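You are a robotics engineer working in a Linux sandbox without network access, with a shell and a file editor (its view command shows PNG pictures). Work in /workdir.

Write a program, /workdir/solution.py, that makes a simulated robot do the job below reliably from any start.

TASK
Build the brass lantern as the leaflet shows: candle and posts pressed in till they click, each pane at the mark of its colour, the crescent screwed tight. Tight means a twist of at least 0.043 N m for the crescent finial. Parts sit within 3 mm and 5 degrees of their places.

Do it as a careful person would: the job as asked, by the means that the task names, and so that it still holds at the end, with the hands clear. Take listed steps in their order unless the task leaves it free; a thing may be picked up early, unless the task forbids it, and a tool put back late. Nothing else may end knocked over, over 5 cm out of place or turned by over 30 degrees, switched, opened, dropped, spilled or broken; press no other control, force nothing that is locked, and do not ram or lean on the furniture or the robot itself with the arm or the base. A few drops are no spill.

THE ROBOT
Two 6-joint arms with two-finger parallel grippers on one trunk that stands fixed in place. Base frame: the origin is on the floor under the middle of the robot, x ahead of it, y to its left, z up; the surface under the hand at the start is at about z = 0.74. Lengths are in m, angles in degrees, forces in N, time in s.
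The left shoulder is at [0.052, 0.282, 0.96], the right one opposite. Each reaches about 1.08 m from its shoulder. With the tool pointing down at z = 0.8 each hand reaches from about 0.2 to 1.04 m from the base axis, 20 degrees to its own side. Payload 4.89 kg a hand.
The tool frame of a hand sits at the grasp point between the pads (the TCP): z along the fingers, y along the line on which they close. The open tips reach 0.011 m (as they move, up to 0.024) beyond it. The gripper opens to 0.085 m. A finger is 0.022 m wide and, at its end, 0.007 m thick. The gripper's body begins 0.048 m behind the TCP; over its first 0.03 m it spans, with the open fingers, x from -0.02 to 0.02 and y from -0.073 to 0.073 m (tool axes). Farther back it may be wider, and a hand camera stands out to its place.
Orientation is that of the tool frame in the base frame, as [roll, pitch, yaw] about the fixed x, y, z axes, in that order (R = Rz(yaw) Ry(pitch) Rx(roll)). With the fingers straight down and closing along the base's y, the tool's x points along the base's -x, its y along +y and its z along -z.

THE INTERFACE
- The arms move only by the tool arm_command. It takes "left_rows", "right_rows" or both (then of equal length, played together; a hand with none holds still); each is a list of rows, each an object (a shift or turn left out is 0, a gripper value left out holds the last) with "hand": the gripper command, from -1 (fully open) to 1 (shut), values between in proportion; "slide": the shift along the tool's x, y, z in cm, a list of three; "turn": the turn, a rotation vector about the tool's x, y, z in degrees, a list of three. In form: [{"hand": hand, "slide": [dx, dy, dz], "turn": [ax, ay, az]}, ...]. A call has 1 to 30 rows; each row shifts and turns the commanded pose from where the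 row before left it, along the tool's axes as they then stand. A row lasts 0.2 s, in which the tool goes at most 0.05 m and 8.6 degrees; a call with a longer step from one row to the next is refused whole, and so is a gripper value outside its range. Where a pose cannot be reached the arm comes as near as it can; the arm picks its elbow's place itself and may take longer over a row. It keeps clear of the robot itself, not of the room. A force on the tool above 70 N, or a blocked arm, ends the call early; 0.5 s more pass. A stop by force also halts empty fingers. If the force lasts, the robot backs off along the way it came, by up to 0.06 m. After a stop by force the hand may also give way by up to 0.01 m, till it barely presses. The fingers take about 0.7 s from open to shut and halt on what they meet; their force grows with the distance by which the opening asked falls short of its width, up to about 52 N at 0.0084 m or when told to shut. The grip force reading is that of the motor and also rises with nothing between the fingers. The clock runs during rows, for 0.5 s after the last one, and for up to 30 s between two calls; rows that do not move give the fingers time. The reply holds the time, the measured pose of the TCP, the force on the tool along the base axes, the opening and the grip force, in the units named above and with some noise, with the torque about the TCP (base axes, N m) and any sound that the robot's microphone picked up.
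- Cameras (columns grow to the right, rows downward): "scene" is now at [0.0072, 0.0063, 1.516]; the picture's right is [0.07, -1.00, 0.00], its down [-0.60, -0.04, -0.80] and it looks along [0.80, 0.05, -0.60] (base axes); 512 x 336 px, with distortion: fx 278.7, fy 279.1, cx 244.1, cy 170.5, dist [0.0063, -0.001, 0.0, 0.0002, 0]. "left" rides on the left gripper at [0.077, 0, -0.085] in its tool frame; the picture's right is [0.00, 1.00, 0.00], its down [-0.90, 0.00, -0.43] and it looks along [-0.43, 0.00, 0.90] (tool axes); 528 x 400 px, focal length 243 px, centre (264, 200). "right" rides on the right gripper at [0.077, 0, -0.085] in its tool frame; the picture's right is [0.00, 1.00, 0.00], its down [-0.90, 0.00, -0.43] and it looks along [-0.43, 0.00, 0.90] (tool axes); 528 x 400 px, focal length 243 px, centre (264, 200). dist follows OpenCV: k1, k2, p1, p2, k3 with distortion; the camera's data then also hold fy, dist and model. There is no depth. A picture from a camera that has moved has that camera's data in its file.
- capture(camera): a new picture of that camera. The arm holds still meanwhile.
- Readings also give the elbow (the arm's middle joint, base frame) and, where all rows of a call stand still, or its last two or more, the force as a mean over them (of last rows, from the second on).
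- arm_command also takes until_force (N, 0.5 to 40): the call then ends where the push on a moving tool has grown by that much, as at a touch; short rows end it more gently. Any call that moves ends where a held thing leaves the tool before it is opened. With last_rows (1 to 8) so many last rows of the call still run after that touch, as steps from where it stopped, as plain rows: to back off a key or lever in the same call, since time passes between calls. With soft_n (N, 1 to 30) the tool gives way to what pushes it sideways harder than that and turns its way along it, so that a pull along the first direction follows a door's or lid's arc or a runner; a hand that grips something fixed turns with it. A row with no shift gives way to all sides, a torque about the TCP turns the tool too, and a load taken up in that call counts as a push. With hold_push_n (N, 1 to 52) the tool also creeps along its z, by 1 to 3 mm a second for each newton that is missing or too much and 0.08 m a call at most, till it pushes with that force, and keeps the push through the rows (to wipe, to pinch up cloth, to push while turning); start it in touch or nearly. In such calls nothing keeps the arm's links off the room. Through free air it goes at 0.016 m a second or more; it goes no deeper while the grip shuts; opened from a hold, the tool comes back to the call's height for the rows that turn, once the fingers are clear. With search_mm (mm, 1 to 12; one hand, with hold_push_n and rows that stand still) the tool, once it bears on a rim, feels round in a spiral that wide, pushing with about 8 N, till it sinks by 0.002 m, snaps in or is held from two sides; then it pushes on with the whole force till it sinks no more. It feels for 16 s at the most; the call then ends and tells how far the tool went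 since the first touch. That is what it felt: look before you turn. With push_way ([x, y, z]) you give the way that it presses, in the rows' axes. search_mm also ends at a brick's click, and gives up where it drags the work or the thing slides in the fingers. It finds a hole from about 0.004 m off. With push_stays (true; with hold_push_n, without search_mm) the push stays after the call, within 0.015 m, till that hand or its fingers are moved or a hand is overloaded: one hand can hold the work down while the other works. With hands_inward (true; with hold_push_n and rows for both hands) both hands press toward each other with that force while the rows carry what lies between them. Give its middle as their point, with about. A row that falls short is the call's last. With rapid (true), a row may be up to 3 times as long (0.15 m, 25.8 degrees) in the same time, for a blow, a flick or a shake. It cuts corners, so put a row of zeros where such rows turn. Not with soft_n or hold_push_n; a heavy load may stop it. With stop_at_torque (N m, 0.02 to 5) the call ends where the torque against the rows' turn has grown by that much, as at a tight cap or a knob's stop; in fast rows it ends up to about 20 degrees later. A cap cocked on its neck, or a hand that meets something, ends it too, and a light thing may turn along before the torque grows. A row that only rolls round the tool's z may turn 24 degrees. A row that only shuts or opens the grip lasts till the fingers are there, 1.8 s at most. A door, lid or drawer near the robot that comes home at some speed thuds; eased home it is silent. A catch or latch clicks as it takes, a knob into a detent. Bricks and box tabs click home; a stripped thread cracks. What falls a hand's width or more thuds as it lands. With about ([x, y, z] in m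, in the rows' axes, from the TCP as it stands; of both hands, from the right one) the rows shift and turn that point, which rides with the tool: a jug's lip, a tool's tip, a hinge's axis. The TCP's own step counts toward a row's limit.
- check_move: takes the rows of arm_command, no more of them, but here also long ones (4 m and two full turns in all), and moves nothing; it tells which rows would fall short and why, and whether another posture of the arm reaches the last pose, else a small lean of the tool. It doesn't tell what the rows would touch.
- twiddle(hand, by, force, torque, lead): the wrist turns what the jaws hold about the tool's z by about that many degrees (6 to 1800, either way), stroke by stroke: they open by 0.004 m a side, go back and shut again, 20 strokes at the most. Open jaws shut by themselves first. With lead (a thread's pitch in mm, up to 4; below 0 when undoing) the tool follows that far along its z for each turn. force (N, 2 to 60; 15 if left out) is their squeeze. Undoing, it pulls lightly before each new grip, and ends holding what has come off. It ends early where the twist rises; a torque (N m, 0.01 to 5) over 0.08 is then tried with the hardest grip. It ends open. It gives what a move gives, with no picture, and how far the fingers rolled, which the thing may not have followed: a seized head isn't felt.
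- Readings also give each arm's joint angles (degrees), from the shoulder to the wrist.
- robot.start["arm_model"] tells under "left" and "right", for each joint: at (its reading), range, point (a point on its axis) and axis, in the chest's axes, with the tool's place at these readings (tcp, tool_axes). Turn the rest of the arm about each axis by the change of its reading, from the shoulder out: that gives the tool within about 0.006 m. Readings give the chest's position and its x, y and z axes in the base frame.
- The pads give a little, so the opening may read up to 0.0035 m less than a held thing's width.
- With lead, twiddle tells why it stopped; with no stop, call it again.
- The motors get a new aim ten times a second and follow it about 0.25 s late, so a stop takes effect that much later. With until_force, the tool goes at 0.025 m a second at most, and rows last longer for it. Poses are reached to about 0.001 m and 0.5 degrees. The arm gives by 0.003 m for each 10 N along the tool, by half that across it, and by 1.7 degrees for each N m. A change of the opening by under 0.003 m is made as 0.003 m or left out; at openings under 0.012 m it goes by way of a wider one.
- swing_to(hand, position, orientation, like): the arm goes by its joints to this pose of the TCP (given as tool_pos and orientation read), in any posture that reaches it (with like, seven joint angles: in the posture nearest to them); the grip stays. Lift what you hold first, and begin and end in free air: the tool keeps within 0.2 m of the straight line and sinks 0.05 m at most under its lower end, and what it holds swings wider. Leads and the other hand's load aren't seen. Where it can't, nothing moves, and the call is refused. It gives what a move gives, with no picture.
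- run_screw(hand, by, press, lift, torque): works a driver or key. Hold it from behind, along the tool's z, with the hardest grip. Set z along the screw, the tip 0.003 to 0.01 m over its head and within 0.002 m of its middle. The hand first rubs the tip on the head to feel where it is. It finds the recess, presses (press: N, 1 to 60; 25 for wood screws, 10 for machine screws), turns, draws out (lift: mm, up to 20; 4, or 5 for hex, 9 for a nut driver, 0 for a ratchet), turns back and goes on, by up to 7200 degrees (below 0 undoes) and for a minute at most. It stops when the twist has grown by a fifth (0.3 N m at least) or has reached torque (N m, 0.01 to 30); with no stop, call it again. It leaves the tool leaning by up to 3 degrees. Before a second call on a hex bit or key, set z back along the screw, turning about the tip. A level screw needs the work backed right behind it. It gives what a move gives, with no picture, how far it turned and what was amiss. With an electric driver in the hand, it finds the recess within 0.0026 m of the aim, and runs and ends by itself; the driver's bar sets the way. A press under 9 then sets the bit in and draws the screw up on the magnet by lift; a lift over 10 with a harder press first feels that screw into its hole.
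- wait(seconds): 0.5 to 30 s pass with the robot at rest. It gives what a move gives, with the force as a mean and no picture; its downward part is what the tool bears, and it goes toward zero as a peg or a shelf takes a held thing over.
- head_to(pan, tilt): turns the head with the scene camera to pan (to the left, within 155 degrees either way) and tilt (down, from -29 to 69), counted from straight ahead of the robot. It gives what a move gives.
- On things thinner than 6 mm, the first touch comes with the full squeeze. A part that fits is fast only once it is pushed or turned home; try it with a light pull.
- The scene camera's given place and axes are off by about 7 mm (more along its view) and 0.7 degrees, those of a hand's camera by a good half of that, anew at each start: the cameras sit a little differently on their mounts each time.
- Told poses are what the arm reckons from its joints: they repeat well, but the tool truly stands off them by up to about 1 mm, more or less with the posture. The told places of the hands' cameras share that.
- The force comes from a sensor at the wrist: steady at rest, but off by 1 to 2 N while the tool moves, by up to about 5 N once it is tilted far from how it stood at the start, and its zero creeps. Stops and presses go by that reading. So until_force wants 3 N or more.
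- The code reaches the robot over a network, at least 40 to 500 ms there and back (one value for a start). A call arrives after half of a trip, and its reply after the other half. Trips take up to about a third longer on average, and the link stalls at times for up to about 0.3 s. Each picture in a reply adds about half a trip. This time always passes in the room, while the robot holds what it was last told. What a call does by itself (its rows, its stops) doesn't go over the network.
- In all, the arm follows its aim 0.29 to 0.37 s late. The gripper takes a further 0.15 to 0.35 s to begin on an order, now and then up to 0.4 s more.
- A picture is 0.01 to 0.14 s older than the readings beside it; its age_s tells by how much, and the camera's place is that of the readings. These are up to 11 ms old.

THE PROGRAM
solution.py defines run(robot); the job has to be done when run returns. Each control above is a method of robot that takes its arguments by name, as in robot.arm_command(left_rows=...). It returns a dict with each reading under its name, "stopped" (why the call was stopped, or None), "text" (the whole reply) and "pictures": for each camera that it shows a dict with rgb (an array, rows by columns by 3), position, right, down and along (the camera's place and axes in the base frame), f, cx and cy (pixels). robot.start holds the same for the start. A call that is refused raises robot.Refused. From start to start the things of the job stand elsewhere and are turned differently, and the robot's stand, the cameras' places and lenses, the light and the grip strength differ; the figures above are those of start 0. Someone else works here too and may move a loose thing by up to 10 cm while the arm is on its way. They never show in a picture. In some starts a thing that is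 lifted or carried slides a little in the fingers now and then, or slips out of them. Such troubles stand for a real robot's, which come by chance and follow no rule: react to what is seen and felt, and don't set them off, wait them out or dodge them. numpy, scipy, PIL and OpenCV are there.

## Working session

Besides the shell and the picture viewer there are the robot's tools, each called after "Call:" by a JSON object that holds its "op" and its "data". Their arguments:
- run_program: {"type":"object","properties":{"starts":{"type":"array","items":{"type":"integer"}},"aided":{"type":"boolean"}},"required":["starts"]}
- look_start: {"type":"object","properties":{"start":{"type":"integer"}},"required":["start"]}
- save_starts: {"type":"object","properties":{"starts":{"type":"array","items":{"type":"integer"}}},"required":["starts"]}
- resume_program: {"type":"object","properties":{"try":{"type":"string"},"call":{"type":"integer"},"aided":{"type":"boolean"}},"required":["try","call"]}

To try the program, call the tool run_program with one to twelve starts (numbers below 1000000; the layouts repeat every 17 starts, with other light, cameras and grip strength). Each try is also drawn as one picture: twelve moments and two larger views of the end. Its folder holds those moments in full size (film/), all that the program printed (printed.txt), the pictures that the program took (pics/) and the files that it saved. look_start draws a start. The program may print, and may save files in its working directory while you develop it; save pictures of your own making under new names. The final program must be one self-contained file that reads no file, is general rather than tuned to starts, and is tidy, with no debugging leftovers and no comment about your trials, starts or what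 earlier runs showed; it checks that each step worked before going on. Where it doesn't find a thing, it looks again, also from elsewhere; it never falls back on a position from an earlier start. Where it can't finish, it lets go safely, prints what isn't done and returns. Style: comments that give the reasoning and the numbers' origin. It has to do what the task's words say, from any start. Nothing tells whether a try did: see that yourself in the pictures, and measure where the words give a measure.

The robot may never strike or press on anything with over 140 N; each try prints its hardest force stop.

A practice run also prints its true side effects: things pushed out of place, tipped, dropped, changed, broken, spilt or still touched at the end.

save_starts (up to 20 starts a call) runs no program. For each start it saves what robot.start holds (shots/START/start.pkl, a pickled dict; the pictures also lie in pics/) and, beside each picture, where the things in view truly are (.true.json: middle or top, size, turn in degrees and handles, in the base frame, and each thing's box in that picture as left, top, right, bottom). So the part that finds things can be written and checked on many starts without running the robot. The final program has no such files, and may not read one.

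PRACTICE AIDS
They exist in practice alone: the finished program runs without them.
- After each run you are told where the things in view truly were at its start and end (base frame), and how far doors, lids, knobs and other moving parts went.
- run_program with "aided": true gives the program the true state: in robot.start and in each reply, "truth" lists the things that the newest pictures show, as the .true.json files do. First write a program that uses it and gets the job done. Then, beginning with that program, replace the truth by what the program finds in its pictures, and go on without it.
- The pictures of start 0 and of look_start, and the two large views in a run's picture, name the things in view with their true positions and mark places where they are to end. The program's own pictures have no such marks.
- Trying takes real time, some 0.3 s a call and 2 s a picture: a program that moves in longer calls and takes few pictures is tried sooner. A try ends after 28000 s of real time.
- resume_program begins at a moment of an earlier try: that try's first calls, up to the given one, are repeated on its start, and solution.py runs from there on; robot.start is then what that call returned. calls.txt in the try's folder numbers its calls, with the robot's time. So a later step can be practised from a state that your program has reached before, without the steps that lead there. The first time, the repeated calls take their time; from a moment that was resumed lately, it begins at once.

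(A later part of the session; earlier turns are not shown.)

```bash
cd /workdir && cat src/c_vision.py
```

```text
# ---------------------------------------------------------------------------------------------
# Seeing: colours, outlines, and fitting the solids to them
# ---------------------------------------------------------------------------------------------

FOCAL, CENTRE = 243.0, np.array([264.0, 200.0])  # the hand cameras, from the task
MOUNT = shift(0.077, 0, -0.085) @ turn("y", -25.5) @ turn("z", 90)  # camera axes: right, down, along


def ramp(value, none, full):
    return np.clip((value - none) / (full - none), 0, 1)


def hues(rgb):
    """Log ratios red to green and blue to green, which shade hardly changes. The 8 calms dark pixels."""
    logs = np.log(np.float32(rgb) + 8)
    return logs[..., 0] - logs[..., 1], logs[..., 2] - logs[..., 1]


class Eye:
    """What is particular to one hand camera: how it sits on the tool and its colour cast."""

    def __init__(self, rgb):
        self.mount = MOUNT
        u, v = hues(rgb)
        cloth = (u + v < -0.25) & (u < -0.05) & (v < 0) & (rgb[..., 1] > 40)
        self.cloth_hue = (np.median(u[cloth]), np.median(v[cloth])) if cloth.mean() > 0.05 else (-0.22, -0.21)

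    def true_hues(self, rgb):
        """Hues counted from the cloth's, which takes the colour cast out: grey then lies at (0.22, 0.2),
        wood near (0.5, -0.2), brass from (0.3, -0.2) to (0.7, -2)."""
        u, v = hues(rgb)
        return u - self.cloth_hue[0], v - self.cloth_hue[1]

    def likeness(self, rgb):
        """For each stuff and pixel, 0 to 1."""
        (u, v), light = self.true_hues(rgb), np.float32(rgb.max(-1))
        warm, lit = u - v, ramp(light, 25, 45)
        cloth = (ramp(abs(warm), 0.3, 0.15) * ramp(u + v, 0.36, 0.24) * ramp(u + v, -0.9, -0.6)
                 * ramp(light, 10, 22) * ramp(light, 215, 190))
        red = ramp(u + 0.4 * v, 0.5, 0.75) * lit
        green = ramp(u + v, -0.35, -0.6) * ramp(u, 0.15, -0.05) * lit
        blue = ramp(v, 0.3, 0.48) * lit
        yellow = ramp(warm, 0.25, 0.55) * ramp(u, -0.05, 0.15) * (1 - 0.8 * red)
        woody = ramp(u + 0.4 * v, 0.26, 0.36) * ramp(v, -1.2, -0.8)
        brass = np.maximum(yellow * (1 - 0.7 * woody), 0.8 * ramp(light, 220, 245) * (1 - woody))  # it may glare white
        white = ramp(u, 0.1, 0.18) * ramp(warm, 0.8, 0.55) * ramp(light, 45, 80) * (1 - blue)
        return np.stack([cloth, brass, yellow * woody, white, red, green, blue, np.max([red, green, blue], 0)]).astype(np.float32)


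def sample(image, pixels):
    """The image at fractional pixels (an array ... x 2 with two leading axes); 0 outside."""
    return cv2.remap(image, np.ascontiguousarray(pixels, np.float32), None, cv2.INTER_LINEAR)


def viewpoint(point, heading, tilt, distance):
    """The tool pose whose camera looks at a point; the tool is tilted from straight down toward the heading."""
    return (shift(*point) @ turn("z", heading) @ turn("y", -tilt) @ DOWN
            @ shift(*-carry(MOUNT, [0, 0, distance])))


class Sight:
    """What a camera would see from a tool pose, given the robot's bulk."""

    SIZE = np.array([528, 400])

    def __init__(self, eye, tool, balls):
        self.eye, self.tool, self.balls = eye, tool, balls
        self.robot_depth = self._robot_depth()

    @property
    def camera(self):
        return self.tool @ self.eye.mount

    def _robot_depth(self):
        depth = np.full(self.SIZE[::-1], np.inf, np.float32)
        centres = carry(inverse(self.camera), self.balls[:, :3])
        for k in np.argsort(-centres[:, 2]):
            centre, radius = centres[k], self.balls[k, 3] + 1.5 * MM
            if centre[2] > 1.3 * radius:
                scale = FOCAL / centre[2]
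                stretch = np.linalg.norm(centre) / centre[2]
                cv2.ellipse(depth, (tuple(centre[:2] * scale + CENTRE), (2 * radius * scale * stretch, 2 * radius * scale),
                                    np.degrees(np.arctan2(centre[1], centre[0]))), float(centre[2] - radius), -1)
        return depth

    def project(self, points, camera=None):
        """Pixels and depths of points in the base frame."""
        local = carry(inverse(self.camera if camera is None else camera), points)
        return local[..., :2] / np.maximum(local[..., 2:], 1e-3) * FOCAL + CENTRE, local[..., 2]

    def shows(self, pixels, depth, border=4):
        """Whether points lie in the picture and in front of the robot."""
        index = np.clip(pixels, 0, self.SIZE - 1).astype(int)
        inside = np.all((pixels > border) & (pixels < self.SIZE - 1 - border), -1) & (depth > 0.05)
        return inside & (self.robot_depth[index[..., 1], index[..., 0]] > depth)

    def uncovered(self, things):
        """A mask of the pixels that none of the things takes up."""
        mask = np.ones(self.SIZE[::-1], np.uint8)
        for thing in things:
            for corners in thing.shape.pieces:
                pixels, depth = self.project(carry(thing.frame, corners))
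                if depth.min() > 0.03:
                    cv2.fillConvexPoly(mask, cv2.convexHull(pixels.round().astype(np.int32)), 0)
        return mask

    def cast(self, things, pixels, camera=None):
        """Depth, stuff and index of the first of the things at each pixel."""
        camera = self.camera if camera is None else camera
        rays = np.c_[(pixels - CENTRE) / FOCAL, np.ones(len(pixels))]
        depth, stuff, owner = np.full(len(rays), np.inf), np.full(len(rays), CLOTH), np.full(len(rays), -1)
        for index, thing in enumerate(things):
            local = inverse(thing.frame) @ camera
            hit, hit_stuff = thing.shape.cast(local[:3, 3], rays @ local[:3, :3].T)
            first = hit < depth
            depth[first], stuff[first], owner[first] = hit[first], hit_stuff[first], index
        return depth, stuff, owner


class View(Sight):
    """A sight with its picture."""

    def __init__(self, eye, tool, balls, rgb):
        super().__init__(eye, tool, balls)
        self.rgb = cv2.GaussianBlur(np.uint8(rgb), (0, 0), 0.6)

    def rgb_at(self, points, things=()):
        """The colours at those points that the robot and the things don't hide."""
        pixels, depth = self.project(points)
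        seen = self.shows(pixels, depth) & (self.cast(things, pixels)[0] > depth - 6 * MM) & (depth < 0.55)
        index = pixels[seen].round().astype(int)
        return self.rgb[index[:, 1], index[:, 0]]

    def belies(self, thing):
        """Whether bare cloth shows where the thing should be."""
        cloth = self.eye.likeness(self.rgb_at(carry(thing.frame, thing.shape.core)))[CLOTH]
        return len(cloth) > 0.5 * len(thing.shape.core) and cloth.mean() > 0.45


class Outline:
    """Points on a thing's edges at which this view should show a change of stuff."""

    def __init__(self, view, camera, thing, things):
        shape, local = thing.shape, inverse(thing.frame) @ camera
        start, end, one, other = shape.edges.transpose(1, 0, 2)
        facing = [((local[:3, 3] - start) * normal).sum(1) > 0 for normal in (one, other)]
        rim = facing[0] != facing[1]
        start, end, outward, stuff = start[rim], end[rim], (one + other)[rim], shape.stuffs[shape.edge_piece[rim]]

        def project(points):
            return view.project(points, local)

        # One point to every 3 pixels; the golden ratio spreads the remainders over short edges.
        lengths = np.minimum(np.linalg.norm(project(end)[0] - project(start)[0], axis=1), 300)
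        counts = (lengths / 3 + np.arange(len(lengths)) * 0.618 % 1).astype(int)
        edge = np.repeat(np.arange(len(counts)), counts)
        share = (np.arange(len(edge)) - (np.cumsum(counts) - counts)[edge] + 0.5) / counts[edge]
        points = start[edge] + share[:, None] * (end - start)[edge]
        pixels, depth = project(points)
        run = project(points + 0.01 * (end - start)[edge])[0] - pixels
        normals = run[:, ::-1] * [1, -1] / (np.linalg.norm(run, axis=1, keepdims=True) + 1e-12)
        normals *= np.sign(((project(points + 1e-4 * outward[edge])[0] - pixels) * normals).sum(1))[:, None]
        keep = view.shows(pixels + 2 * normals, depth) & view.shows(pixels - 2 * normals, depth)
        points, pixels, depth, normals, stuff = points[keep], pixels[keep], depth[keep], normals[keep], stuff[edge][keep]
        probes = np.vstack([pixels + offset * normals for offset in (-1.2, 0.3, 1.8)])
        hit, hit_stuff, owner = (a.reshape(3, -1) for a in view.cast(things, probes, camera))
        keep = ((owner[0] == things.index(thing)) & (hit_stuff[0] == stuff) & (hit[1] > depth - 3 * MM)
                & (hit_stuff[1] != stuff) & (hit_stuff[2] != stuff) & (hit[2] > depth - 12 * MM))
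        self.thing, self.points, self.pixels, self.normals = thing, points[keep], pixels[keep], normals[keep]
        self.inside, self.outside = stuff[keep], hit_stuff[2][keep]

    def slopes(self, camera, pivot):
        """Where the points show now, and how they move along their normals with a step of the pivot or the camera."""
        world = carry(self.thing.frame, self.points)
        local = carry(inverse(camera), world)
        slope = FOCAL / local[:, 2:] * np.c_[self.normals, -(self.normals * local[:, :2]).sum(1) / local[:, 2]]
        own = slope @ camera[:3, :3].T @ pivot[:3, :3]
        return (local[:, :2] / local[:, 2:] * FOCAL + CENTRE, np.c_[own, np.cross(carry(inverse(pivot), world), own)],
                -np.c_[slope, np.cross(local, slope)])

    def scan(self, view, span):
        """Along each point's normal: offsets (pixels), the colour change there, and how well it suits the edge."""
        offsets = np.arange(-span - 1.5, span + 1.6, 0.5)
        pixels = self.pixels[:, None] + offsets[:, None] * self.normals[:, None]
        rgb, rows = sample(view.rgb, pixels), np.arange(len(pixels))
        like, light = view.eye.likeness(rgb), rgb.mean(-1)
        tone = rgb - 0.8 * light[..., None]  # shiny brass is full of light and dark bands, so mostly the colour counts
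        inside, outside = like[self.inside, rows], like[self.outside, rows]
        outside = np.maximum(outside, 0.6 * (1 - inside))  # the room, the robot or a shadow may lie behind
        change = np.linalg.norm(tone[:, 5:-1] - tone[:, 1:-5], axis=-1)
        contrast = np.tanh(change / (0.3 * light[:, 3:-3] + 10))
        return offsets[3:-3], change, contrast * (0.15 + 0.85 * inside[:, :-6]) * (0.15 + 0.85 * outside[:, 6:])


def best_slide(scans, normals, span):
    """The shift in the picture that lays the most points on suitable edges."""
    offsets, suit = scans[0][0], np.vstack([scan[2] for scan in scans])
    steps = np.arange(-int(span), int(span) + 1)
    slides = np.array([(a, b) for a in steps for b in steps if np.hypot(a, b) <= span])
    index = ((slides @ normals.T - offsets[0]) * 2).round().astype(int).clip(0, len(offsets) - 1)
    score = suit[np.arange(len(normals)), index].sum(1)
    return slides[np.argmax(score * (1 - 0.2 * (slides ** 2).sum(1) / span ** 2))]


def pick_edges(scan, expected, width):
    """The best edge near the expected offset for each point, to a fraction of a pixel, and its weight."""
    offsets, change, suit = scan
    best = (suit * np.exp(-0.5 * ((offsets - expected[:, None]) / width) ** 2)).argmax(1)
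    near = change * (abs(offsets - offsets[best][:, None]) < 1.6)
    peak = np.maximum(near - 0.6 * near.max(1, keepdims=True), 0) + 1e-9 * (near > 0)
    return peak @ offsets / (peak.sum(1) + 1e-12), ramp(suit[np.arange(len(best)), best], 0.12, 0.5)


class Guess:
    """Things that move as one, and by how much they may be off: mm along and degrees about the axes of a pivot."""

    def __init__(self, things, spread, pivot=None):
        self.things, self.frames = things, [thing.frame for thing in things]
        self.pivot = shift(*things[0].middle) if pivot is None else pivot
        self.spread = np.r_[np.array(spread[:3]) * MM, np.radians(spread[3:])] + 1e-6
        self.points = 0  # after a fit: how many outline points should show,
        self.support = 0.0  # and which share of them lies on an edge

    @property
    def merit(self):
        """For choosing between fits to the same views. A quarter of the points find some edge by chance."""
        return self.points * (self.support - 0.25)

    def place(self, step):
        move = nudged(self.pivot, step) @ inverse(self.pivot)
        for thing, frame in zip(self.things, self.frames):
            thing.frame = move @ frame

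    def undo(self):
        self.place(np.zeros(6))


def fit(guesses, views, things, span=8, mount_spread=(0, 0), view_spread=None):
    """Moves the guesses until their outlines lie on the pictures' edges (robust least squares).

    span is how far off they may appear, in pixels. With mount_spread (mm, degrees) the cameras' seats are
    fitted too. view_spread gives for each view by how many mm its told pose may be off."""
    def spread(mm, degrees):
        return np.repeat([mm * MM, np.radians(degrees)], 3) + 1e-6

    eyes = list(dict.fromkeys(view.eye for view in views))
    mounts = [eye.mount for eye in eyes]
    view_spread = [0.5] * len(views) if view_spread is None else view_spread
    spreads = np.array([guess.spread for guess in guesses] + [spread(*mount_spread)] * len(eyes)
                       + [spread(mm, 0.1 * mm) for mm in view_spread])
    steps = np.zeros_like(spreads)

    def camera(v):
        e = eyes.index(views[v].eye)
        return nudged(views[v].tool @ nudged(mounts[e], steps[len(guesses) + e]), steps[v - len(views)])

    for stage, width in enumerate((3, 2, 1.3, 1)):
        reach = span if stage == 0 else span / 2 if stage == 1 else 0
        matches = []
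        for g, guess in enumerate(guesses):
            for v, view in enumerate(views):
                outlines = [Outline(view, camera(v), thing, things) for thing in guess.things]
                outlines = [outline for outline in outlines if len(outline.points)]
                if not outlines:
                    continue
                scans = [outline.scan(view, np.ceil(reach + 2 * width)) for outline in outlines]
                normals = np.vstack([outline.normals for outline in outlines])
                slide = best_slide(scans, normals, reach) if reach and len(normals) > 15 else np.zeros(2)
                for outline, scan in zip(outlines, scans):
                    offset, weight = pick_edges(scan, outline.normals @ slide, width)
                    matches.append((g, v, outline, outline.pixels + offset[:, None] * outline.normals, weight))
        for softness in (4 * width, width, 0.6 * width, 0.6 * width):
            hessian = np.diag(spreads.ravel() ** -2.0)
            gradient = steps.ravel() * spreads.ravel() ** -2.0
            tally = np.zeros((len(guesses), 2))
            for g, v, outline, found, weight in matches:
                pixels, by_thing, by_camera = outline.slopes(camera(v), nudged(guesses[g].pivot, steps[g]))
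                miss = ((pixels - found) * outline.normals).sum(1)
                jacobian = np.c_[by_thing, by_camera, by_camera]
                blocks = [g, len(guesses) + eyes.index(views[v].eye), len(steps) - len(views) + v]
                columns = (6 * np.array(blocks)[:, None] + np.arange(6)).ravel()
                trust = weight / (1 + (miss / softness) ** 2)  # one point counts as good to about a pixel
                hessian[np.ix_(columns, columns)] += jacobian.T @ (jacobian * trust[:, None])
                gradient[columns] += jacobian.T @ (miss * trust)
                tally[g] += len(miss), weight @ ramp(abs(miss), 1.8, 0.8)
            steps -= np.linalg.solve(hessian, gradient).reshape(-1, 6)
            for guess, step in zip(guesses, steps):
                guess.place(step)
    for guess, (points, agreeing) in zip(guesses, tally):
        guess.points, guess.support = int(points), agreeing / max(points, 1)
    if mount_spread[0]:
        for e, eye in enumerate(eyes):
            eye.mount = nudged(mounts[e], steps[len(guesses) + e])


def evidence(sight, thing, things):
    """What a picture from here would tell of a thing's pose: its share of a fit's normal equations."""
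    slopes = Outline(sight, sight.camera, thing, things).slopes(sight.camera, thing.frame)[1]
    return slopes.T @ slopes


def vagueness(known, thing):
    """By how many mm a thing's foot stays in doubt, given the sum of the evidence."""
    variance = np.diag(np.linalg.inv(known + np.diag(np.repeat([3 * MM, np.radians(4)], 3) ** -2.0)))
    rim = 0 if thing.period == ROUND else thing.shape.corners[:, 0].max()
    return np.sqrt(variance @ np.array([1, 1, 0.5, 0.03, 0.03, rim]) ** 2) / MM


class TableMap:
    """The views laid over the table at chosen heights. A surface looks alike in all views at its own height,
    and a place is empty if any view sees the cloth through it."""

    CELL, LAYER, PAD = 3 * MM, 8 * MM, 50
    XS, YS = np.arange(0.45, 1.3, CELL), np.arange(-0.7, 0.7, CELL)  # all that the arms can reach

    def __init__(self, views, known):
        self.views, self.known, self.layers = views, known, {}
        self.free = [view.uncovered(known) for view in views]

    def layer(self, level):
        """Each stuff's mean likeness over the views, 0 to 255; for the cloth the greatest."""
        if level not in self.layers:
            points = np.stack(np.broadcast_arrays(self.XS[:, None], self.YS, TABLE + level * self.LAYER), -1)
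            total, count = np.zeros((len(STUFFS), *points.shape[:2]), np.float32), 0
            for view, free in zip(self.views, self.free):
                pixels, depth = view.project(points)
                shown = view.shows(pixels, depth) & (depth < 0.65) & (sample(free, pixels) > 0)
                like = view.eye.likeness(sample(view.rgb, pixels)[shown])
                total[CLOTH, shown] = np.maximum(total[CLOTH, shown], like[CLOTH])
                total[1:, shown] += like[1:]
                count = count + shown
            total[1:] /= np.maximum(count, min(2, len(self.views)))
            self.layers[level] = np.pad(np.uint8(255 * total), ((0, 0), (self.PAD,) * 2, (self.PAD,) * 2))
        return self.layers[level]

    def bare(self):
        """The cells where cloth was seen."""
        return self.layer(0)[CLOTH, self.PAD:-self.PAD, self.PAD:-self.PAD] > 127

    def distance_to_edge(self):
        """For each cell, how far it lies inside the table's edge."""
        cloth = cv2.morphologyEx(self.bare().astype(np.uint8), cv2.MORPH_OPEN, np.ones((9, 9)))
        top = cv2.fillConvexPoly(np.zeros_like(cloth), cv2.convexHull(cv2.findNonZero(cloth)), 1)
        return cv2.distanceTransform(np.pad(top, 1), cv2.DIST_L2, 5)[1:-1, 1:-1] * self.CELL

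    def backdrop(self, things):
        """Points on a fence round all at the back that is neither cloth nor a part: the leaflet and the wall.
        The leaflet is an A3 card that leans back by 15 degrees or more."""
        other = ~self.bare() & (self.distance_to(things) > 0.03) & (self.XS[:, None] > 0.95)
        other = cv2.morphologyEx(other.astype(np.uint8), cv2.MORPH_OPEN, np.ones((15, 15)))
        i, j = np.nonzero(other > cv2.erode(other, np.ones((3, 3))))
        return np.vstack([np.c_[self.XS[i] + 0.27 * up, self.YS[j], np.full(len(i), TABLE + up)]
                          for up in np.arange(0, 0.3, 0.01)])

    @classmethod
    def cells(cls, points):
        """The indices of the cells nearest to some points."""
        return tuple(((points[..., k] - axis[0]) / cls.CELL).round().astype(int).clip(0, len(axis) - 1)
                     for k, axis in enumerate((cls.XS, cls.YS)))

    @classmethod
    def distance_to(cls, things):
        """For each cell, how far it lies from the nearest of the things, seen from above."""
        free = np.ones((len(cls.XS), len(cls.YS)), np.uint8)
        for thing in things:
            free[cls.cells(carry(thing.frame, thing.shape.skin))] = 0
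        return cv2.distanceTransform(free, cv2.DIST_L2, 5) * cls.CELL

    def search(self, layout, period):
        """The best few (score, pose on the table) for a layout, a list of (shape, pose over the table).
        period is the turn after which it looks the same."""
        probes, yaws = self._probes(layout), np.arange(0, period, 6 if layout[0][0].radius > 0.04 else 12)
        scores = np.ones((len(yaws), len(self.XS), len(self.YS)), np.float32)
        scores[:, self.distance_to(self.known) < 6 * MM] = 0
        for yaw, score in zip(yaws, scores):
            for stuff, points in probes.items():
                cells = (carry(turn("z", yaw), points) / [self.CELL, self.CELL, self.LAYER]).round().astype(int)
                total = np.zeros(score.shape, np.uint16)
                for i, j, level in cells:
                    total += self.layer(level)[stuff, i + self.PAD:, j + self.PAD:][:len(self.XS), :len(self.YS)]
                score *= (np.float32(total) / 255 / len(cells)) ** (2 if stuff == CLOTH else 1 / (len(probes) - 1))
        peaks = []
        for _ in range(6):
            k, i, j = np.unravel_index(scores.argmax(), scores.shape)
            peaks.append((scores[k, i, j], on_table(self.XS[i], self.YS[j], yaws[k])))
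            # The map tells a turn badly, so other turns at the same place stay in the running.
            alike = abs((yaws - yaws[k] + period / 2) % period - period / 2) < 17
            scores[alike, max(i - 8, 0):i + 9, max(j - 8, 0):j + 9] = 0
        return [(score, spot) for score, spot in peaks if score > max(0.1, 0.6 * peaks[0][0])]

    @staticmethod
    def _probes(layout):
        """For each stuff, some points of it that show from above; for the cloth, a margin round the layout."""
        pick = np.random.default_rng(0)
        skin = np.vstack([carry(frame, shape.skin) for shape, frame in layout])
        points, stuffs = [], []
        for yaw in range(0, 360, 60):
            origin = carry(turn("z", yaw), [0.25, 0, 0.4])
            rays = pick.choice(skin, 300) - origin
            hits = [shape.cast(carry(inverse(frame), origin), rays @ frame[:3, :3]) for shape, frame in layout]
            depth, stuff = np.array(hits).transpose(1, 0, 2)
            first = (depth.argmin(0), np.arange(len(rays)))
            met = np.isfinite(depth[first])
            points.append(origin + rays[met] * depth[first][met, None])
            stuffs.append(stuff[first][met].astype(int))
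        points, stuffs = np.vstack(points), np.concatenate(stuffs)
        probes = {stuff: pick.choice(points[stuffs == stuff], 50) for stuff in set(stuffs) if (stuffs == stuff).mean() > 0.02}
        around = pick.uniform(skin.min(0) - 0.015, skin.max(0) + 0.015, (4000, 3)) * [1, 1, 0]
        distance = cKDTree(skin[:, :2]).query(around[:, :2])[0]
        return {**probes, CLOTH: around[(distance > 7 * MM) & (distance < 15 * MM)][:50]}


def leaning_poses(thing, views, known):
    """A few poses, at any slant, in which a thing fills what shows its colours and isn't a known thing.
    They are drawn at random round the likeliest points in space, and the best are bred in ever finer steps."""
    signs, dice, core = [], np.random.default_rng(0), thing.shape.core
    for view in views:
        like = view.eye.likeness(view.rgb)
        telling = view.uncovered([other for other in known if WOOD not in other.shape.stuffs]) * np.isinf(view.robot_depth)
        signs.append((like[np.unique(thing.shape.stuffs)].max(0) - like[CLOTH] - 0.6 * like[WOOD]) * telling)

    def sign_at(points):
        total = np.zeros(points.shape[:2])
        for view, sign in zip(views, signs):
            pixels, depth = view.project(points)
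            total += sample(sign, pixels) * (depth > 0.05) * (depth < 0.55)
        return np.where(points[..., 2] > TABLE - 2 * MM, total, -len(views))

    xs, ys = TableMap.XS[::2], TableMap.YS[::2]
    space = np.stack(np.broadcast_arrays(xs[:, None, None], ys[:, None], TABLE + np.arange(0.003, 0.13, 0.006)), -1)
    space = space.reshape(len(xs), -1, 3)
    seeds = space.reshape(-1, 3)[np.argsort(-sign_at(space), None)[:150]]
    probes, turns = dice.choice(core, 60), Rotation.random(20000, dice)
    places = dice.choice(seeds, len(turns)) - turns.apply(dice.choice(core, len(turns)) - thing.shape.middle)
    for step in (6, 4, 3, 2, 1.5, 1):
        points = places[:, None] + (probes - thing.shape.middle) @ turns.as_matrix().transpose(0, 2, 1)
        best = np.argsort(-sign_at(points).mean(1))[:200]
        finds = [pose(places[k], turns[k].as_matrix()) @ shift(*-thing.shape.middle) for k in best]
        parents = np.repeat(best, 20)
        places = places[parents] + dice.normal(0, step * MM, (len(parents), 3))
        turns = Rotation.from_rotvec(dice.normal(0, step * MM / thing.shape.radius, (len(parents), 3))) * turns[parents]
    poses = []
    while finds and len(poses) < 4:
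        poses.append(finds[0])
        filled = cKDTree(carry(finds[0], core))
        finds = [find for find in finds if filled.query(carry(find, probes))[0].max() > 0.012]
    return poses
```

```bash
cd /workdir && cat src/d_cell.py
```

```text
# ---------------------------------------------------------------------------------------------
# Moving: what to keep clear of, a way round it, and the calls to the robot
# ---------------------------------------------------------------------------------------------

ROOMY = 0.04  # a gap that leaves nothing to wish for
TIGHT = 0.008  # the least gap on a journey: the arm follows late and cuts corners a little
ROW_SLIDE, ROW_TURN = 0.045, 8.0  # just under the most that a row may take
ABOVE_ALL = TABLE + 0.135  # no loose part stands higher than a post in its rack
GIVE_ALONG, GIVE_ACROSS = 0.3 * MM, 0.15 * MM  # how far the arm gives for each N, from the task
NOTHING = np.zeros((0, 3))
STILL = [{}] * 3  # rows after which the force is told as a mean


def jaw_row(opening):
    return {"hand": 1 - 2 * opening / FULL_OPENING}


class NoWay(Trouble):
    """No clear way was found, and nothing has moved."""


class Arm:
    def __init__(self, name, side, start):
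        self.name, self.side, self.eye = name, side, Eye(start["pictures"][name]["rgb"])
        self.home = shift(0.55, -0.34 * side, 1.02) @ DOWN  # out of the other's way and above all things
        self.retreat = shift(0.46, -0.42 * side, 1.1) @ DOWN  # still farther out of it
        self.other = None
        self.load = None  # the thing that it holds
        self.gripped = self.in_hand = None  # the load's pose in the tool frame: at the grip, and as last measured
        self.read(start)

    def read(self, reply):
        axes = Rotation.from_euler("xyz", reply[self.name + "_orientation"], degrees=True).as_matrix()
        self.tool, self.opening = pose(reply[self.name + "_tool_pos"], axes), reply[self.name + "_width"]
        self.force, self.torque = np.array(reply[self.name + "_ft_force"]), np.array(reply[self.name + "_ft_torque"])
        self.joints = joints_for(self.side, self.tool)
        self.roll = self.side * self.joints[5]  # the wrist's turn, counted about the tool's z
        if self.load:
            self.load.frame = self.tool @ self.in_hand

    def hold(self, thing):
        self.load, thing.on = thing, None
        self.gripped = self.in_hand = inverse(self.tool) @ thing.frame

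    def reaches(self, tool):
        return within_reach(joints_for(self.side, tool))

    def balls(self, tool=None, opening=None):
        return arm_balls(self.side, self.joints if tool is None else joints_for(self.side, tool), opening or self.opening)[1]

    def cargo(self):
        """Points on the load, in the tool frame."""
        return carry(self.in_hand, self.load.shape.coarse_skin) if self.load else NOTHING

    def effort(self, tool):
        """Roughly how far it is to a pose, in m; a turn of the wrist takes as long as 0.3 m for each radian."""
        turns = np.radians(joints_for(self.side, tool) - self.joints)[3:]
        return np.hypot(np.linalg.norm(tool[:3, 3] - self.tool[:3, 3]), 0.3 * np.linalg.norm(turns))


def padded(balls):
    """The bigger a ball, the less exactly it follows the arm."""
    return np.c_[balls[:, :3], balls[:, 3] + 0.2 * np.maximum(balls[:, 3] - 4.5 * MM, 0)]


class Space:
    """What one arm has to keep clear of: table, room, things, and the other arm if its balls are given."""

    def __init__(self, cell, arm, spared=(), beside=None):
        things = [thing for thing in cell.things if thing is not arm.load and thing not in spared]
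        self.tree = cKDTree(np.vstack([cell.backdrop] + [carry(thing.frame, thing.shape.skin) for thing in things]))
        self.arm, self.floor, self.beside = arm, cell.floor, None if beside is None else padded(beside)
        now = padded(arm.balls())
        self.width = max(cell.half_width, (abs(now[:, 1]) + now[:, 3]).max())
        if arm.load:  # a post that topples reaches 0.11 m, and may roll on
            self.hazards = 2 * ramp(TableMap.distance_to(things), 0.11, 0) + 2 * ramp(cell.to_edge, 0.2, 0.05)

    def risk(self, tool):
        """How badly a slip could end here: hardly at all low over open cloth, worse high up or near things or the edge."""
        if not self.arm.load:
            return 0
        corners = carry(tool @ self.arm.in_hand, self.arm.load.shape.corners)
        return self.hazards[TableMap.cells(corners.mean(0))] + (corners[:, 2].min() - TABLE) / 0.1

    def gap(self, joints, opening, cargo=NOTHING):
        """The least gap round the arm and its cargo, up to ROOMY."""
        tool, balls = arm_balls(self.arm.side, joints, opening)
        balls = np.vstack([padded(balls), np.c_[carry(tool, cargo), np.full(len(cargo), MM)]])
        centres, radii = balls[:, :3], balls[:, 3]
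        gaps = [ROOMY, (centres[:, 2] - radii)[centres[:, 0] > 0.25].min(initial=9) - self.floor,
                self.width + TIGHT - (abs(centres[:, 1]) + radii).max()]
        for some in (radii < 0.02, radii >= 0.02):
            distance = self.tree.query(centres[some], distance_upper_bound=ROOMY + radii[some].max())[0]
            gaps.append((distance - radii[some]).min())
        if self.beside is not None:
            gaps.append(gap_between(balls, self.beside, ROOMY))
        return min(gaps)

    def gap_at(self, tools, opening, cargo=NOTHING):
        """The least gap over some tool poses; far below zero if one is out of reach."""
        postures = [joints_for(self.arm.side, tool) for tool in tools]
        return min(self.gap(joints, opening, cargo) for joints in postures) if all(map(within_reach, postures)) else -1


def line(start, end, pace, turn_pace=ROW_TURN):
    """Poses along the straight line after start, no farther apart than the paces."""
    distance, angle = apart(start, end)
    count, step = int(max(distance / pace, angle / turn_pace)) + 1, step_between(start, end)
    return [nudged(start, step * (k + 1) / count) for k in range(count)]


def waypoints(arm, goal, scatter):
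    """Joint angles by way of which a journey may go: above, behind and beside its ends, and some at random.
    With a load there are low ones too, in rings round the ends and the middle."""
    tools, dice = [arm.home], np.random.default_rng(0)
    for end in (arm.tool, goal):
        inward = (shoulder(arm.side) - end[:3, 3]) * [1, 1, 0]
        inward /= np.linalg.norm(inward)
        for rise in (0.04, 0.11, 0.2):
            raised = (shift(*(rise * UP + pull * inward)) @ end for pull in np.arange(0, 0.2, 0.02))
            tools.append(next(filter(arm.reaches, raised), end))
        tools += [end @ shift(z=-0.08), shift(*(0.03 * UP + 0.13 * inward)) @ end, pose(arm.home[:3, 3], end[:3, :3])]
        tools += [nudged(shift(z=0.08) @ end, dice.normal(0, [0.08] * 3 + [0.3] * 3)) for _ in range(scatter)]
    for share, radius in ((0, 0.08), (0, 0.17), (0.5, 0.15), (0.5, 0.28), (1, 0.1), (1, 0.2)) if arm.load else ():
        tool = nudged(arm.tool, share * step_between(arm.tool, goal))
        drop = carry(tool, arm.cargo())[:, 2].min() - TABLE - ROOMY
        tools += [shift(*carry(turn("z", heading), [radius, 0, -drop])) @ tool for heading in range(0, 360, 45)]
    return [joints_for(arm.side, tool) for tool in tools if arm.reaches(tool)]


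def route(space, goal, scatter):
    """Tool poses along a short, roomy and safe way to the goal, or None. The legs are straight in the joints' angles,
    so they stay within reach; they are tested only as the search (A*) comes to need them."""
    arm, opening, cargo = space.arm, space.arm.opening, space.arm.cargo()
    nodes = [arm.joints, joints_for(arm.side, goal)]
    ends = [(tool, space.gap(joints, opening, cargo)) for tool, joints in zip((arm.tool, goal), nodes)]
    if not arm.reaches(goal) or ends[1][1] < 0:
        return None
    nodes += [joints for joints in waypoints(arm, goal, scatter) if space.gap(joints, opening, cargo) > TIGHT]

    def between(a, b, share):
        return nodes[a] + share * (nodes[b] - nodes[a])

    @lru_cache(None)
    def span(a, b):
        """A leg's length, and the same weighted with the risk."""
        tools = [skeleton(arm.side, between(a, b, share))[0] for share in np.linspace(0, 1, 9 if arm.load else 4)]
        steps = [np.hypot(far, 0.3 * np.radians(angle)) + 1e-6 for far, angle in map(apart, tools, tools[1:])]
        return sum(steps), sum(step * (1 + space.risk(tool)) for step, tool in zip(steps, tools[1:]))

    def length(a, b):
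        return span(min(a, b), max(a, b))[0]

    def price(a, b):
        return span(min(a, b), max(a, b))[1]

    def walk(a, b):
        """A leg's cost and poses. The steps are no longer than the gap, so nothing is missed and tight spots are slow."""
        share, cost, tools, gap = 0, price(a, b), [], space.gap(nodes[a], opening, cargo)
        while share < 1:
            step = np.clip(gap, 5 * MM, 0.025 if arm.load else ROOMY)
            share = min(share + step / length(a, b), 1)
            tools.append(skeleton(arm.side, between(a, b, share))[0])
            gap = space.gap(between(a, b, share), opening, cargo)
            if gap < min(TIGHT, *(at_end - 1.5 * MM + 0.1 * apart(end, tools[-1])[0] for end, at_end in ends)):
                return None
            cost += 5 * step * (1 - gap / ROOMY) ** 2
        return cost, tools

    queue, ways = [(0, 0, 0, 0, [])], {}
    while queue:
        _, cost, a, b, tools = heapq.heappop(queue)
        if b in ways:
            continue
        if tools is None:
            leg = walk(a, b)
            if leg:
                heapq.heappush(queue, (cost + leg[0] + length(b, 1), cost + leg[0], a, b, leg[1]))
            continue
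        ways[b] = ways[a] + ways[a][-1:] + tools if b else []  # with a pause at each corner
        if b == 1:
            return ways[b]
        for c in set(range(len(nodes))) - set(ways):
            heapq.heappush(queue, (cost + 0.05 + price(b, c) + length(c, 1), cost + 0.05, b, c, None))
    return None


class Cell:
    """The robot and what is known of the things round it."""

    def __init__(self, robot):
        self.robot = robot
        self.arms = left, right = Arm("left", -1, robot.start), Arm("right", 1, robot.start)
        left.other, right.other = right, left
        self.things, self.heard, self.to_edge = [], [], None
        self.setbacks, self.dice = 0, np.random.default_rng(0)  # how often the present step has failed
        # Until the table has been seen: stay above all parts and short of the leaflet and the side wall.
        self.floor, self.half_width = ABOVE_ALL, 0.59
        self.backdrop = np.array([(1.07 + 0.27 * up, y, TABLE + up)
                                  for y, up in product(np.arange(-0.5, 0.5, 0.01), np.arange(0, 0.3, 0.01))])

    def whim(self):
        """Added to the cost of each choice, so that a step that has failed is not repeated in just the same way."""
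        return 0.15 * self.setbacks * self.dice.random()

    def group(self, thing):
        """A thing with all that stands in it."""
        return [thing] + [other for other in self.things if other.on is thing]

    def vacant(self, thing):
        """Those of a part's berths in which no other stands, each as (rack or base, pose)."""
        taken = [other.frame for other in self.things if other.on and other.kind is thing.kind and other is not thing]
        return [(stand, stand.frame @ berth) for stand, berth in thing.berths
                if all(apart(frame, stand.frame @ berth)[0] > 0.015 for frame in taken)]

    def holder(self, thing):
        return next((arm for arm in self.arms if arm.load is thing), None)

    def view(self, arm, reply):
        return View(arm.eye, arm.tool, np.vstack([arm.balls(), arm.other.balls()]), reply["pictures"][arm.name]["rgb"])

    def look(self, arm):
        """A new picture. Any thing on the table that it belies is marked for a search."""
        view = self.view(arm, self.robot.capture(camera=arm.name))
        for thing in self.things:
            if not thing.on and not self.holder(thing) and view.belies(thing):
                thing.doubted = True
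        return view

    def command(self, arm, rows, **options):
        """Plays rows, and tells whether one of the stops in the options ended them."""
        for first in range(0, len(rows), 30):
            reply = self.robot.arm_command(**{arm.name + "_rows": rows[first:first + 30]}, **options)
            self.heard.append(reply.get("heard") or "")
            for either in self.arms:
                either.read(reply)
            if reply["stopped"]:
                break
        for either in self.arms:
            if either.load and (either.opening < 2 * MM or either is arm and "left the tool" in (reply["stopped"] or "")):
                thing, either.load = either.load, None
                thing.frame = shift(*thing.middle[:2], TABLE) @ resting(thing.shape, thing.frame)
                thing.doubted = True
                raise Trouble(f"the {thing.name} slipped out of the {either.name} hand")
        if reply["stopped"] and not options:
            for thing in self.things:
                thing.doubted |= not thing.on and not self.holder(thing)
            raise Trouble(f"the {arm.name} arm was stopped: {reply['stopped']}")
        return bool(reply["stopped"])

    def follow(self, arm, tools, settle=False, **options):
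        """Moves through tool poses, reckoned from the measured pose so that errors don't add up."""
        rows, last = [], arm.tool
        for tool in tools:
            for ahead in line(last, tool, ROW_SLIDE):
                step, last = step_between(last, ahead), ahead
                rows.append({"slide": (100 * step[:3]).tolist(), "turn": np.degrees(step[3:]).tolist()})
        return self.command(arm, rows + (STILL if settle else []), **options)

    def glide(self, arm, goal, pace=0.012, **options):
        return self.follow(arm, line(arm.tool, goal, pace, ROW_TURN * pace / ROW_SLIDE * 2), **options)

    def trim(self, arm, goal, point):
        """Brings a point of the tool frame within 0.3 mm of its goal; friction leaves a move short by up to 1 mm."""
        for _ in range(3):
            if np.linalg.norm(carry(arm.tool, point) - carry(goal, point)) > 0.3 * MM:
                self.glide(arm, goal)

    def jaws(self, arm, opening):
        self.command(arm, [jaw_row(opening)])

    def go(self, arm, goal, scatter=0):
        way = route(Space(self, arm, beside=arm.other.balls()), goal, scatter)
        if way:
            self.follow(arm, way)
            if apart(arm.tool, goal)[0] > 0.01:
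                raise Trouble(f"the {arm.name} arm fell short of its goal")
        return bool(way)

    def park(self, arm):
        return apart(arm.tool, arm.home)[0] < 0.01 or self.go(arm, arm.home) or self.go(arm, arm.home, 20)

    def travel(self, arm, goal, opening=None):
        """Goes round all things to a pose, with the other arm moved aside if need be, and sets the empty jaws."""
        if opening and opening < arm.opening - 3 * MM:
            self.jaws(arm, opening)
        if not self.go(arm, goal):
            if not arm.other.load:
                self.park(arm.other)
            if not (self.go(arm, goal) or self.go(arm, goal, 20)
                    or not arm.other.load and self.go(arm.other, arm.other.retreat) and self.go(arm, goal, 20)):
                raise NoWay(f"there is no clear way for the {arm.name} arm")
        if opening and opening > arm.opening + 3 * MM:
            self.jaws(arm, opening)
```

```bash
cd /workdir && cat src/e_finder.py; ls src
```

```text
# ---------------------------------------------------------------------------------------------
# Finding the things
# ---------------------------------------------------------------------------------------------

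# (x, y, heading, tilt, distance) of views that show the right half of the table from several sides.
TOUR = [(0.68, -0.2, 20, -10, 0.42), (0.85, -0.25, -50, 5, 0.42), (0.98, -0.3, 0, 10, 0.38),
        (0.82, -0.25, 10, 0, 0.42), (0.85, -0.15, 55, 15, 0.4), (0.82, -0.1, 100, 0, 0.42)]
SECOND_TOUR = [(0.62, -0.05, 80, -15, 0.42), (0.65, -0.38, 0, -15, 0.42), (0.9, -0.45, -20, 5, 0.38),
               (1.0, -0.3, 35, 15, 0.36), (1.0, -0.05, 20, 15, 0.34), (0.85, -0.1, -30, -5, 0.36)]
# Shares of an outline that lie on edges: a solid in its place has 0.6 to 0.9, a misplaced one mostly under 0.3.
SURE, SUPPORTED = 0.56, 0.45


class Finder:
    def __init__(self, cell):
        self.cell = cell
        self.base, post_rack, pane_rack = Thing("base"), Thing("post rack"), Thing("pane rack")
        self.posts = [Thing("post", hole, post_rack, POST_HOLES) for hole in POST_HOLES]
        self.panes = [Thing("pane", groove, pane_rack, PANE_GROOVES) for groove in PANE_GROOVES]
        self.loose = {name: Thing(name) for name in ("crown", "dome", "candle", "finial")}
        cell.things = [self.base, post_rack, pane_rack, *self.loose.values(), *self.posts, *self.panes]
        for thing in cell.things:
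            thing.doubted = not thing.on
        self.marks = None

    def views_from(self, arm, stations):
        """Pictures from those stations (point, heading, tilt, distance) to which there is a way."""
        views, space = [], Space(self.cell, arm)
        for point, heading, tilt, distance in stations:
            tool = viewpoint(point, heading * arm.side, tilt, distance)
            if not arm.load and space.gap_at([tool], FULL_OPENING) > TIGHT:
                with suppress(NoWay):
                    self.cell.travel(arm, tool, FULL_OPENING)
                    views.append(self.cell.look(arm))
        return views

    def tour(self, stations):
        views = []
        for arm in self.cell.arms:
            if not arm.other.load:
                self.cell.park(arm.other)
            views += self.views_from(arm, [((x, y * arm.side, TABLE), *rest) for x, y, *rest in stations])
        return views

    def known(self):
        return [thing for thing in self.cell.things if not thing.doubted and not (thing.on and thing.on.doubted)]

    def doubted(self):
        return [thing for thing in self.cell.things if thing.doubted]

    def settle(self, thing, views, spread, span=6):
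        """Fits a thing, with all that stands in it, to the nearest views, and gives the fitted guess."""
        views = sorted(views, key=lambda view: -view.shows(*view.project(thing.middle[None])).sum()
                       + np.linalg.norm(view.camera[:3, 3] - thing.middle))[:7]
        group = self.cell.group(thing)
        guess = Guess(group, spread)
        fit([guess], views, list(dict.fromkeys(self.known() + group)), span, view_spread=[1] * len(views))
        guess.support *= guess.points > 40
        return guess

    def search(self, thing, views, table_map, enough):
        """Looks for a thing in its berths and all over the table, in each way that it can rest. Unless the best
        find has enough support the thing stays doubted, but is left there for a closer look."""
        group, trials = self.cell.group(thing), [(0, 0, thing.frame, None)]
        local = [inverse(thing.frame) @ member.frame for member in group]

        def put(frame):
            for member, within in zip(group, local):
                member.frame = frame @ within

        for rest in thing.kind.rests:
            layout = [(member.shape, rest @ within) for member, within in zip(group, local)]
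            for score, spot in table_map.search(layout, thing.period if lean_of(rest) < 1 else 360):
                put(spot @ rest)
                support = self.settle(thing, views, (6, 6, 0, 0, 0, 8)).support
                trials.append((score * support ** 2, support, thing.frame, None))
        for stand, berth in self.cell.vacant(thing):
            put(berth)
            support = self.settle(thing, views, (1.5, 1.5, 1.5, 2, 2, 2)).support
            trials.append((0.5 * support ** 2 * (support > SUPPORTED), support, thing.frame, stand))
        _, support, frame, thing.on = max(trials, key=lambda trial: trial[0])
        thing.doubted = support < enough
        put(frame)

    def looks_round(self, thing, distance=0.33):
        """Pictures from several sides of the place where a thing is thought to be, by the nearer hand if it can."""
        views, point = [], thing.middle
        for arm in sorted(self.cell.arms, key=lambda arm: arm.side * point[1]):
            if len(views) < 3:
                views += self.views_from(arm, [(point, *slant, distance) for slant in ((-35, 0), (15, 15), (75, 0), (40, 25))])
        return views

    def survey(self):
        """Finds all things, and reads the colours of the marks and panes."""
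        cell = self.cell
        views = [cell.view(arm, cell.robot.start) for arm in cell.arms]
        for stations in (TOUR, None, SECOND_TOUR, None):
            unclear = self.doubted() or [self.base, self.panes[0].on]
            views += self.tour(stations) if stations else [view for thing in unclear for view in self.looks_round(thing)]
            # Big things first: they show how the cameras sit, which sharpens the map for the small ones.
            for names in (("base",), ("post rack", "pane rack", "crown", "dome"), ("candle", "finial")):
                table_map = TableMap(views, self.known())
                for thing in self.doubted():
                    if thing.name in names:
                        self.search(thing, views, table_map, SURE if stations else SUPPORTED)
                guesses = [Guess(cell.group(thing), (4, 4, 0, 0, 0, 3)) for thing in self.known() if not thing.on]
                if guesses:
                    fit(guesses, views, self.known(), 6, mount_spread=(3, 0.4))
            if not self.doubted() and self.read_colours(views):
                cell.floor, cell.backdrop, cell.to_edge = TABLE, table_map.backdrop(cell.things), table_map.distance_to_edge()
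                # The table reaches well beyond the parts, and the side wall stands beyond the table.
                cell.half_width = max(cell.half_width, 0.22 - min(thing.middle[1] for thing in cell.things))
                return
        missing = ", ".join(thing.name for thing in self.doubted())
        raise Trouble(f"not found: {missing}" if missing else "the panes' colours don't match the marks")

    def read_colours(self, views):
        def colour(frame, ys, zs):
            points = carry(frame, [(0, y * MM, z * MM) for y, z in product(ys, zs)])
            u, v = np.hstack([view.eye.true_hues(view.rgb_at(points, self.cell.things)) for view in views])
            # With wood showing through it, blue glass comes as far as (0.6, 0.3); red begins at (1.2, -0.3).
            return 0 if len(u) < 15 else RED if np.median(u) > 0.9 else BLUE if np.median(v) > -0.2 else GREEN

        marks = [colour(self.base.frame @ turn("z", 30 + 60 * side) @ shift(60.3 * MM), range(-12, 13, 4), [28])
                 for side in range(6)]
        colours = [colour(pane.frame @ turn("z", 90), (-10, 0, 10), range(35, 90, 10)) for pane in self.panes]
        if sorted(marks) != sorted(colours) or not all(marks):
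            return False
        self.marks, self.base.shape, self.base.period = marks, base_shape(tuple(marks)), 360
        for pane, stuff in zip(self.panes, colours):
            pane.colour, pane.shape = stuff, pane_shape(stuff)
        return True

    def calibrate(self):
        """Measures how each camera sits on its hand. Near and far views from several sides tell a shift from a turn."""
        for arm in self.cell.arms:
            stations = [(-50, -12, 0.2), (0, -5, 0.33), (30, 20, 0.2), (110, -12, 0.2), (70, 0, 0.28)]
            views = self.views_from(arm, [(self.base.middle, *station) for station in stations])
            if len(views) > 2 and not self.base.doubted:
                fit([Guess([self.base], (4, 4, 0, 0, 0, 3))], views, self.known(), 8, (3, 0.4), [0.3] * len(views))

    def clear_doubts(self):
        for thing in self.cell.things:
            if thing.doubted:
                try:
                    self.find_again(thing)
                finally:
                    self.cell.floor = TABLE

    def find_again(self, thing):
        """Looks for a thing that may have moved or fallen: round where it was, and then all over the table."""
        cell, foot, views = self.cell, thing.frame[:3, 3], []
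        for arm in cell.arms:
            if padded(arm.balls())[:, 2].min() < ABOVE_ALL + 0.03 and not arm.load:
                cell.park(arm)
        for stations in (None, None, TOUR, None, SECOND_TOUR, None):
            cell.floor, enough = ABOVE_ALL, SUPPORTED if views and not stations else SURE
            views += self.tour(stations) if stations else self.looks_round(thing)
            if not views:
                continue
            thing.doubted = self.settle(thing, views, (3, 3, 0, 0, 0, 3)).support < SURE + 0.1
            if thing.doubted:
                self.search(thing, views, TableMap(views, self.known()), enough)
                if thing.kind.depth and not thing.on:  # one of the small parts
                    self.choose(thing, [thing.frame] + leaning_poses(thing, views, self.known()), views, foot)
            if thing.kind.depth and not thing.on and not self.doubted():
                # Only from close by does a post's pin look other than its spike.
                cell.floor = TABLE
                near = self.looks_round(thing, 0.17)
                self.choose(thing, [thing.frame], near if len(near) > 1 else near + views, foot)
                views += near
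            if not thing.doubted:
                return
        raise Trouble(f"the {thing.name} can't be found")

    def choose(self, thing, frames, views, foot):
        """Leaves a loose part in the best fit from some poses, each tried both ways round. A pane looks the same
        both ways; it will have toppled away from where its foot came down."""
        flip, trials = shift(*thing.shape.middle) @ turn("y", 180) @ shift(*-thing.shape.middle), []
        for frame in frames:
            for thing.frame in (frame, frame @ flip):
                guess = self.settle(thing, views, (4, 4, 4, 8, 8, 8))
                likelier = np.linalg.norm(thing.frame[:2, 3] - foot[:2]) < np.linalg.norm(thing.middle[:2] - foot[:2])
                trials.append((guess.merit * (1.06 if likelier else 1), guess.support, thing.frame))
        _, support, thing.frame = max(trials, key=lambda trial: trial[0])
        thing.doubted, laid = support < SUPPORTED, thing.laid()
        if abs(carry(laid, thing.shape.corners) - carry(thing.frame, thing.shape.corners)).max() < 3 * MM:
            thing.frame = laid

    def clear_spots(self, thing, wanted, movable=(), planned=(), pitch=7):
        """Places on the table for a thing, best first: near the wanted one, and a hand's width from the edge and
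        the other things, more from tall ones. The movable things count for less, planned ones as if they were there."""
        xs, ys = np.meshgrid(TableMap.XS, TableMap.YS, indexing="ij")
        cost = 0.25 * np.hypot(xs - wanted[0], ys - wanted[1]) + 1.5 * np.maximum(0.21 - self.cell.to_edge, 0)
        cost[self.cell.to_edge < 0.11] = np.inf
        if thing is self.base:  # an arm can work on the lantern's top up to 0.84 m away, if the other can make room
            cost += 4 * np.maximum(np.hypot(xs - shoulder(1)[0], abs(ys) - shoulder(1)[1]) - 0.84, 0) + 2 * np.maximum(abs(ys) - 0.13, 0)
        for other in [*self.cell.things, *planned]:
            if not other.on and not self.cell.holder(other) and other is not thing:
                group = self.cell.group(other)
                distance = TableMap.distance_to(group)
                tall = any(member.middle[2] > TABLE + 0.03 for member in group)
                crowding = 2 * np.maximum(0.14 - distance, 0) + tall * np.maximum(0.19 - distance, 0)
                crowding[distance < thing.shape.radius + 0.012] = np.inf
                cost += np.minimum(crowding, 0.11) if other in movable else crowding
        xs, ys, cost = (layer[::pitch, ::pitch].ravel() for layer in (xs, ys, cost))
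        return [(xs[k], ys[k]) for k in np.argsort(cost) if np.isfinite(cost[k])]
a_shapes.py
b_robot.py
c_vision.py
d_cell.py
e_finder.py
f_hands.py
g_job.py
```

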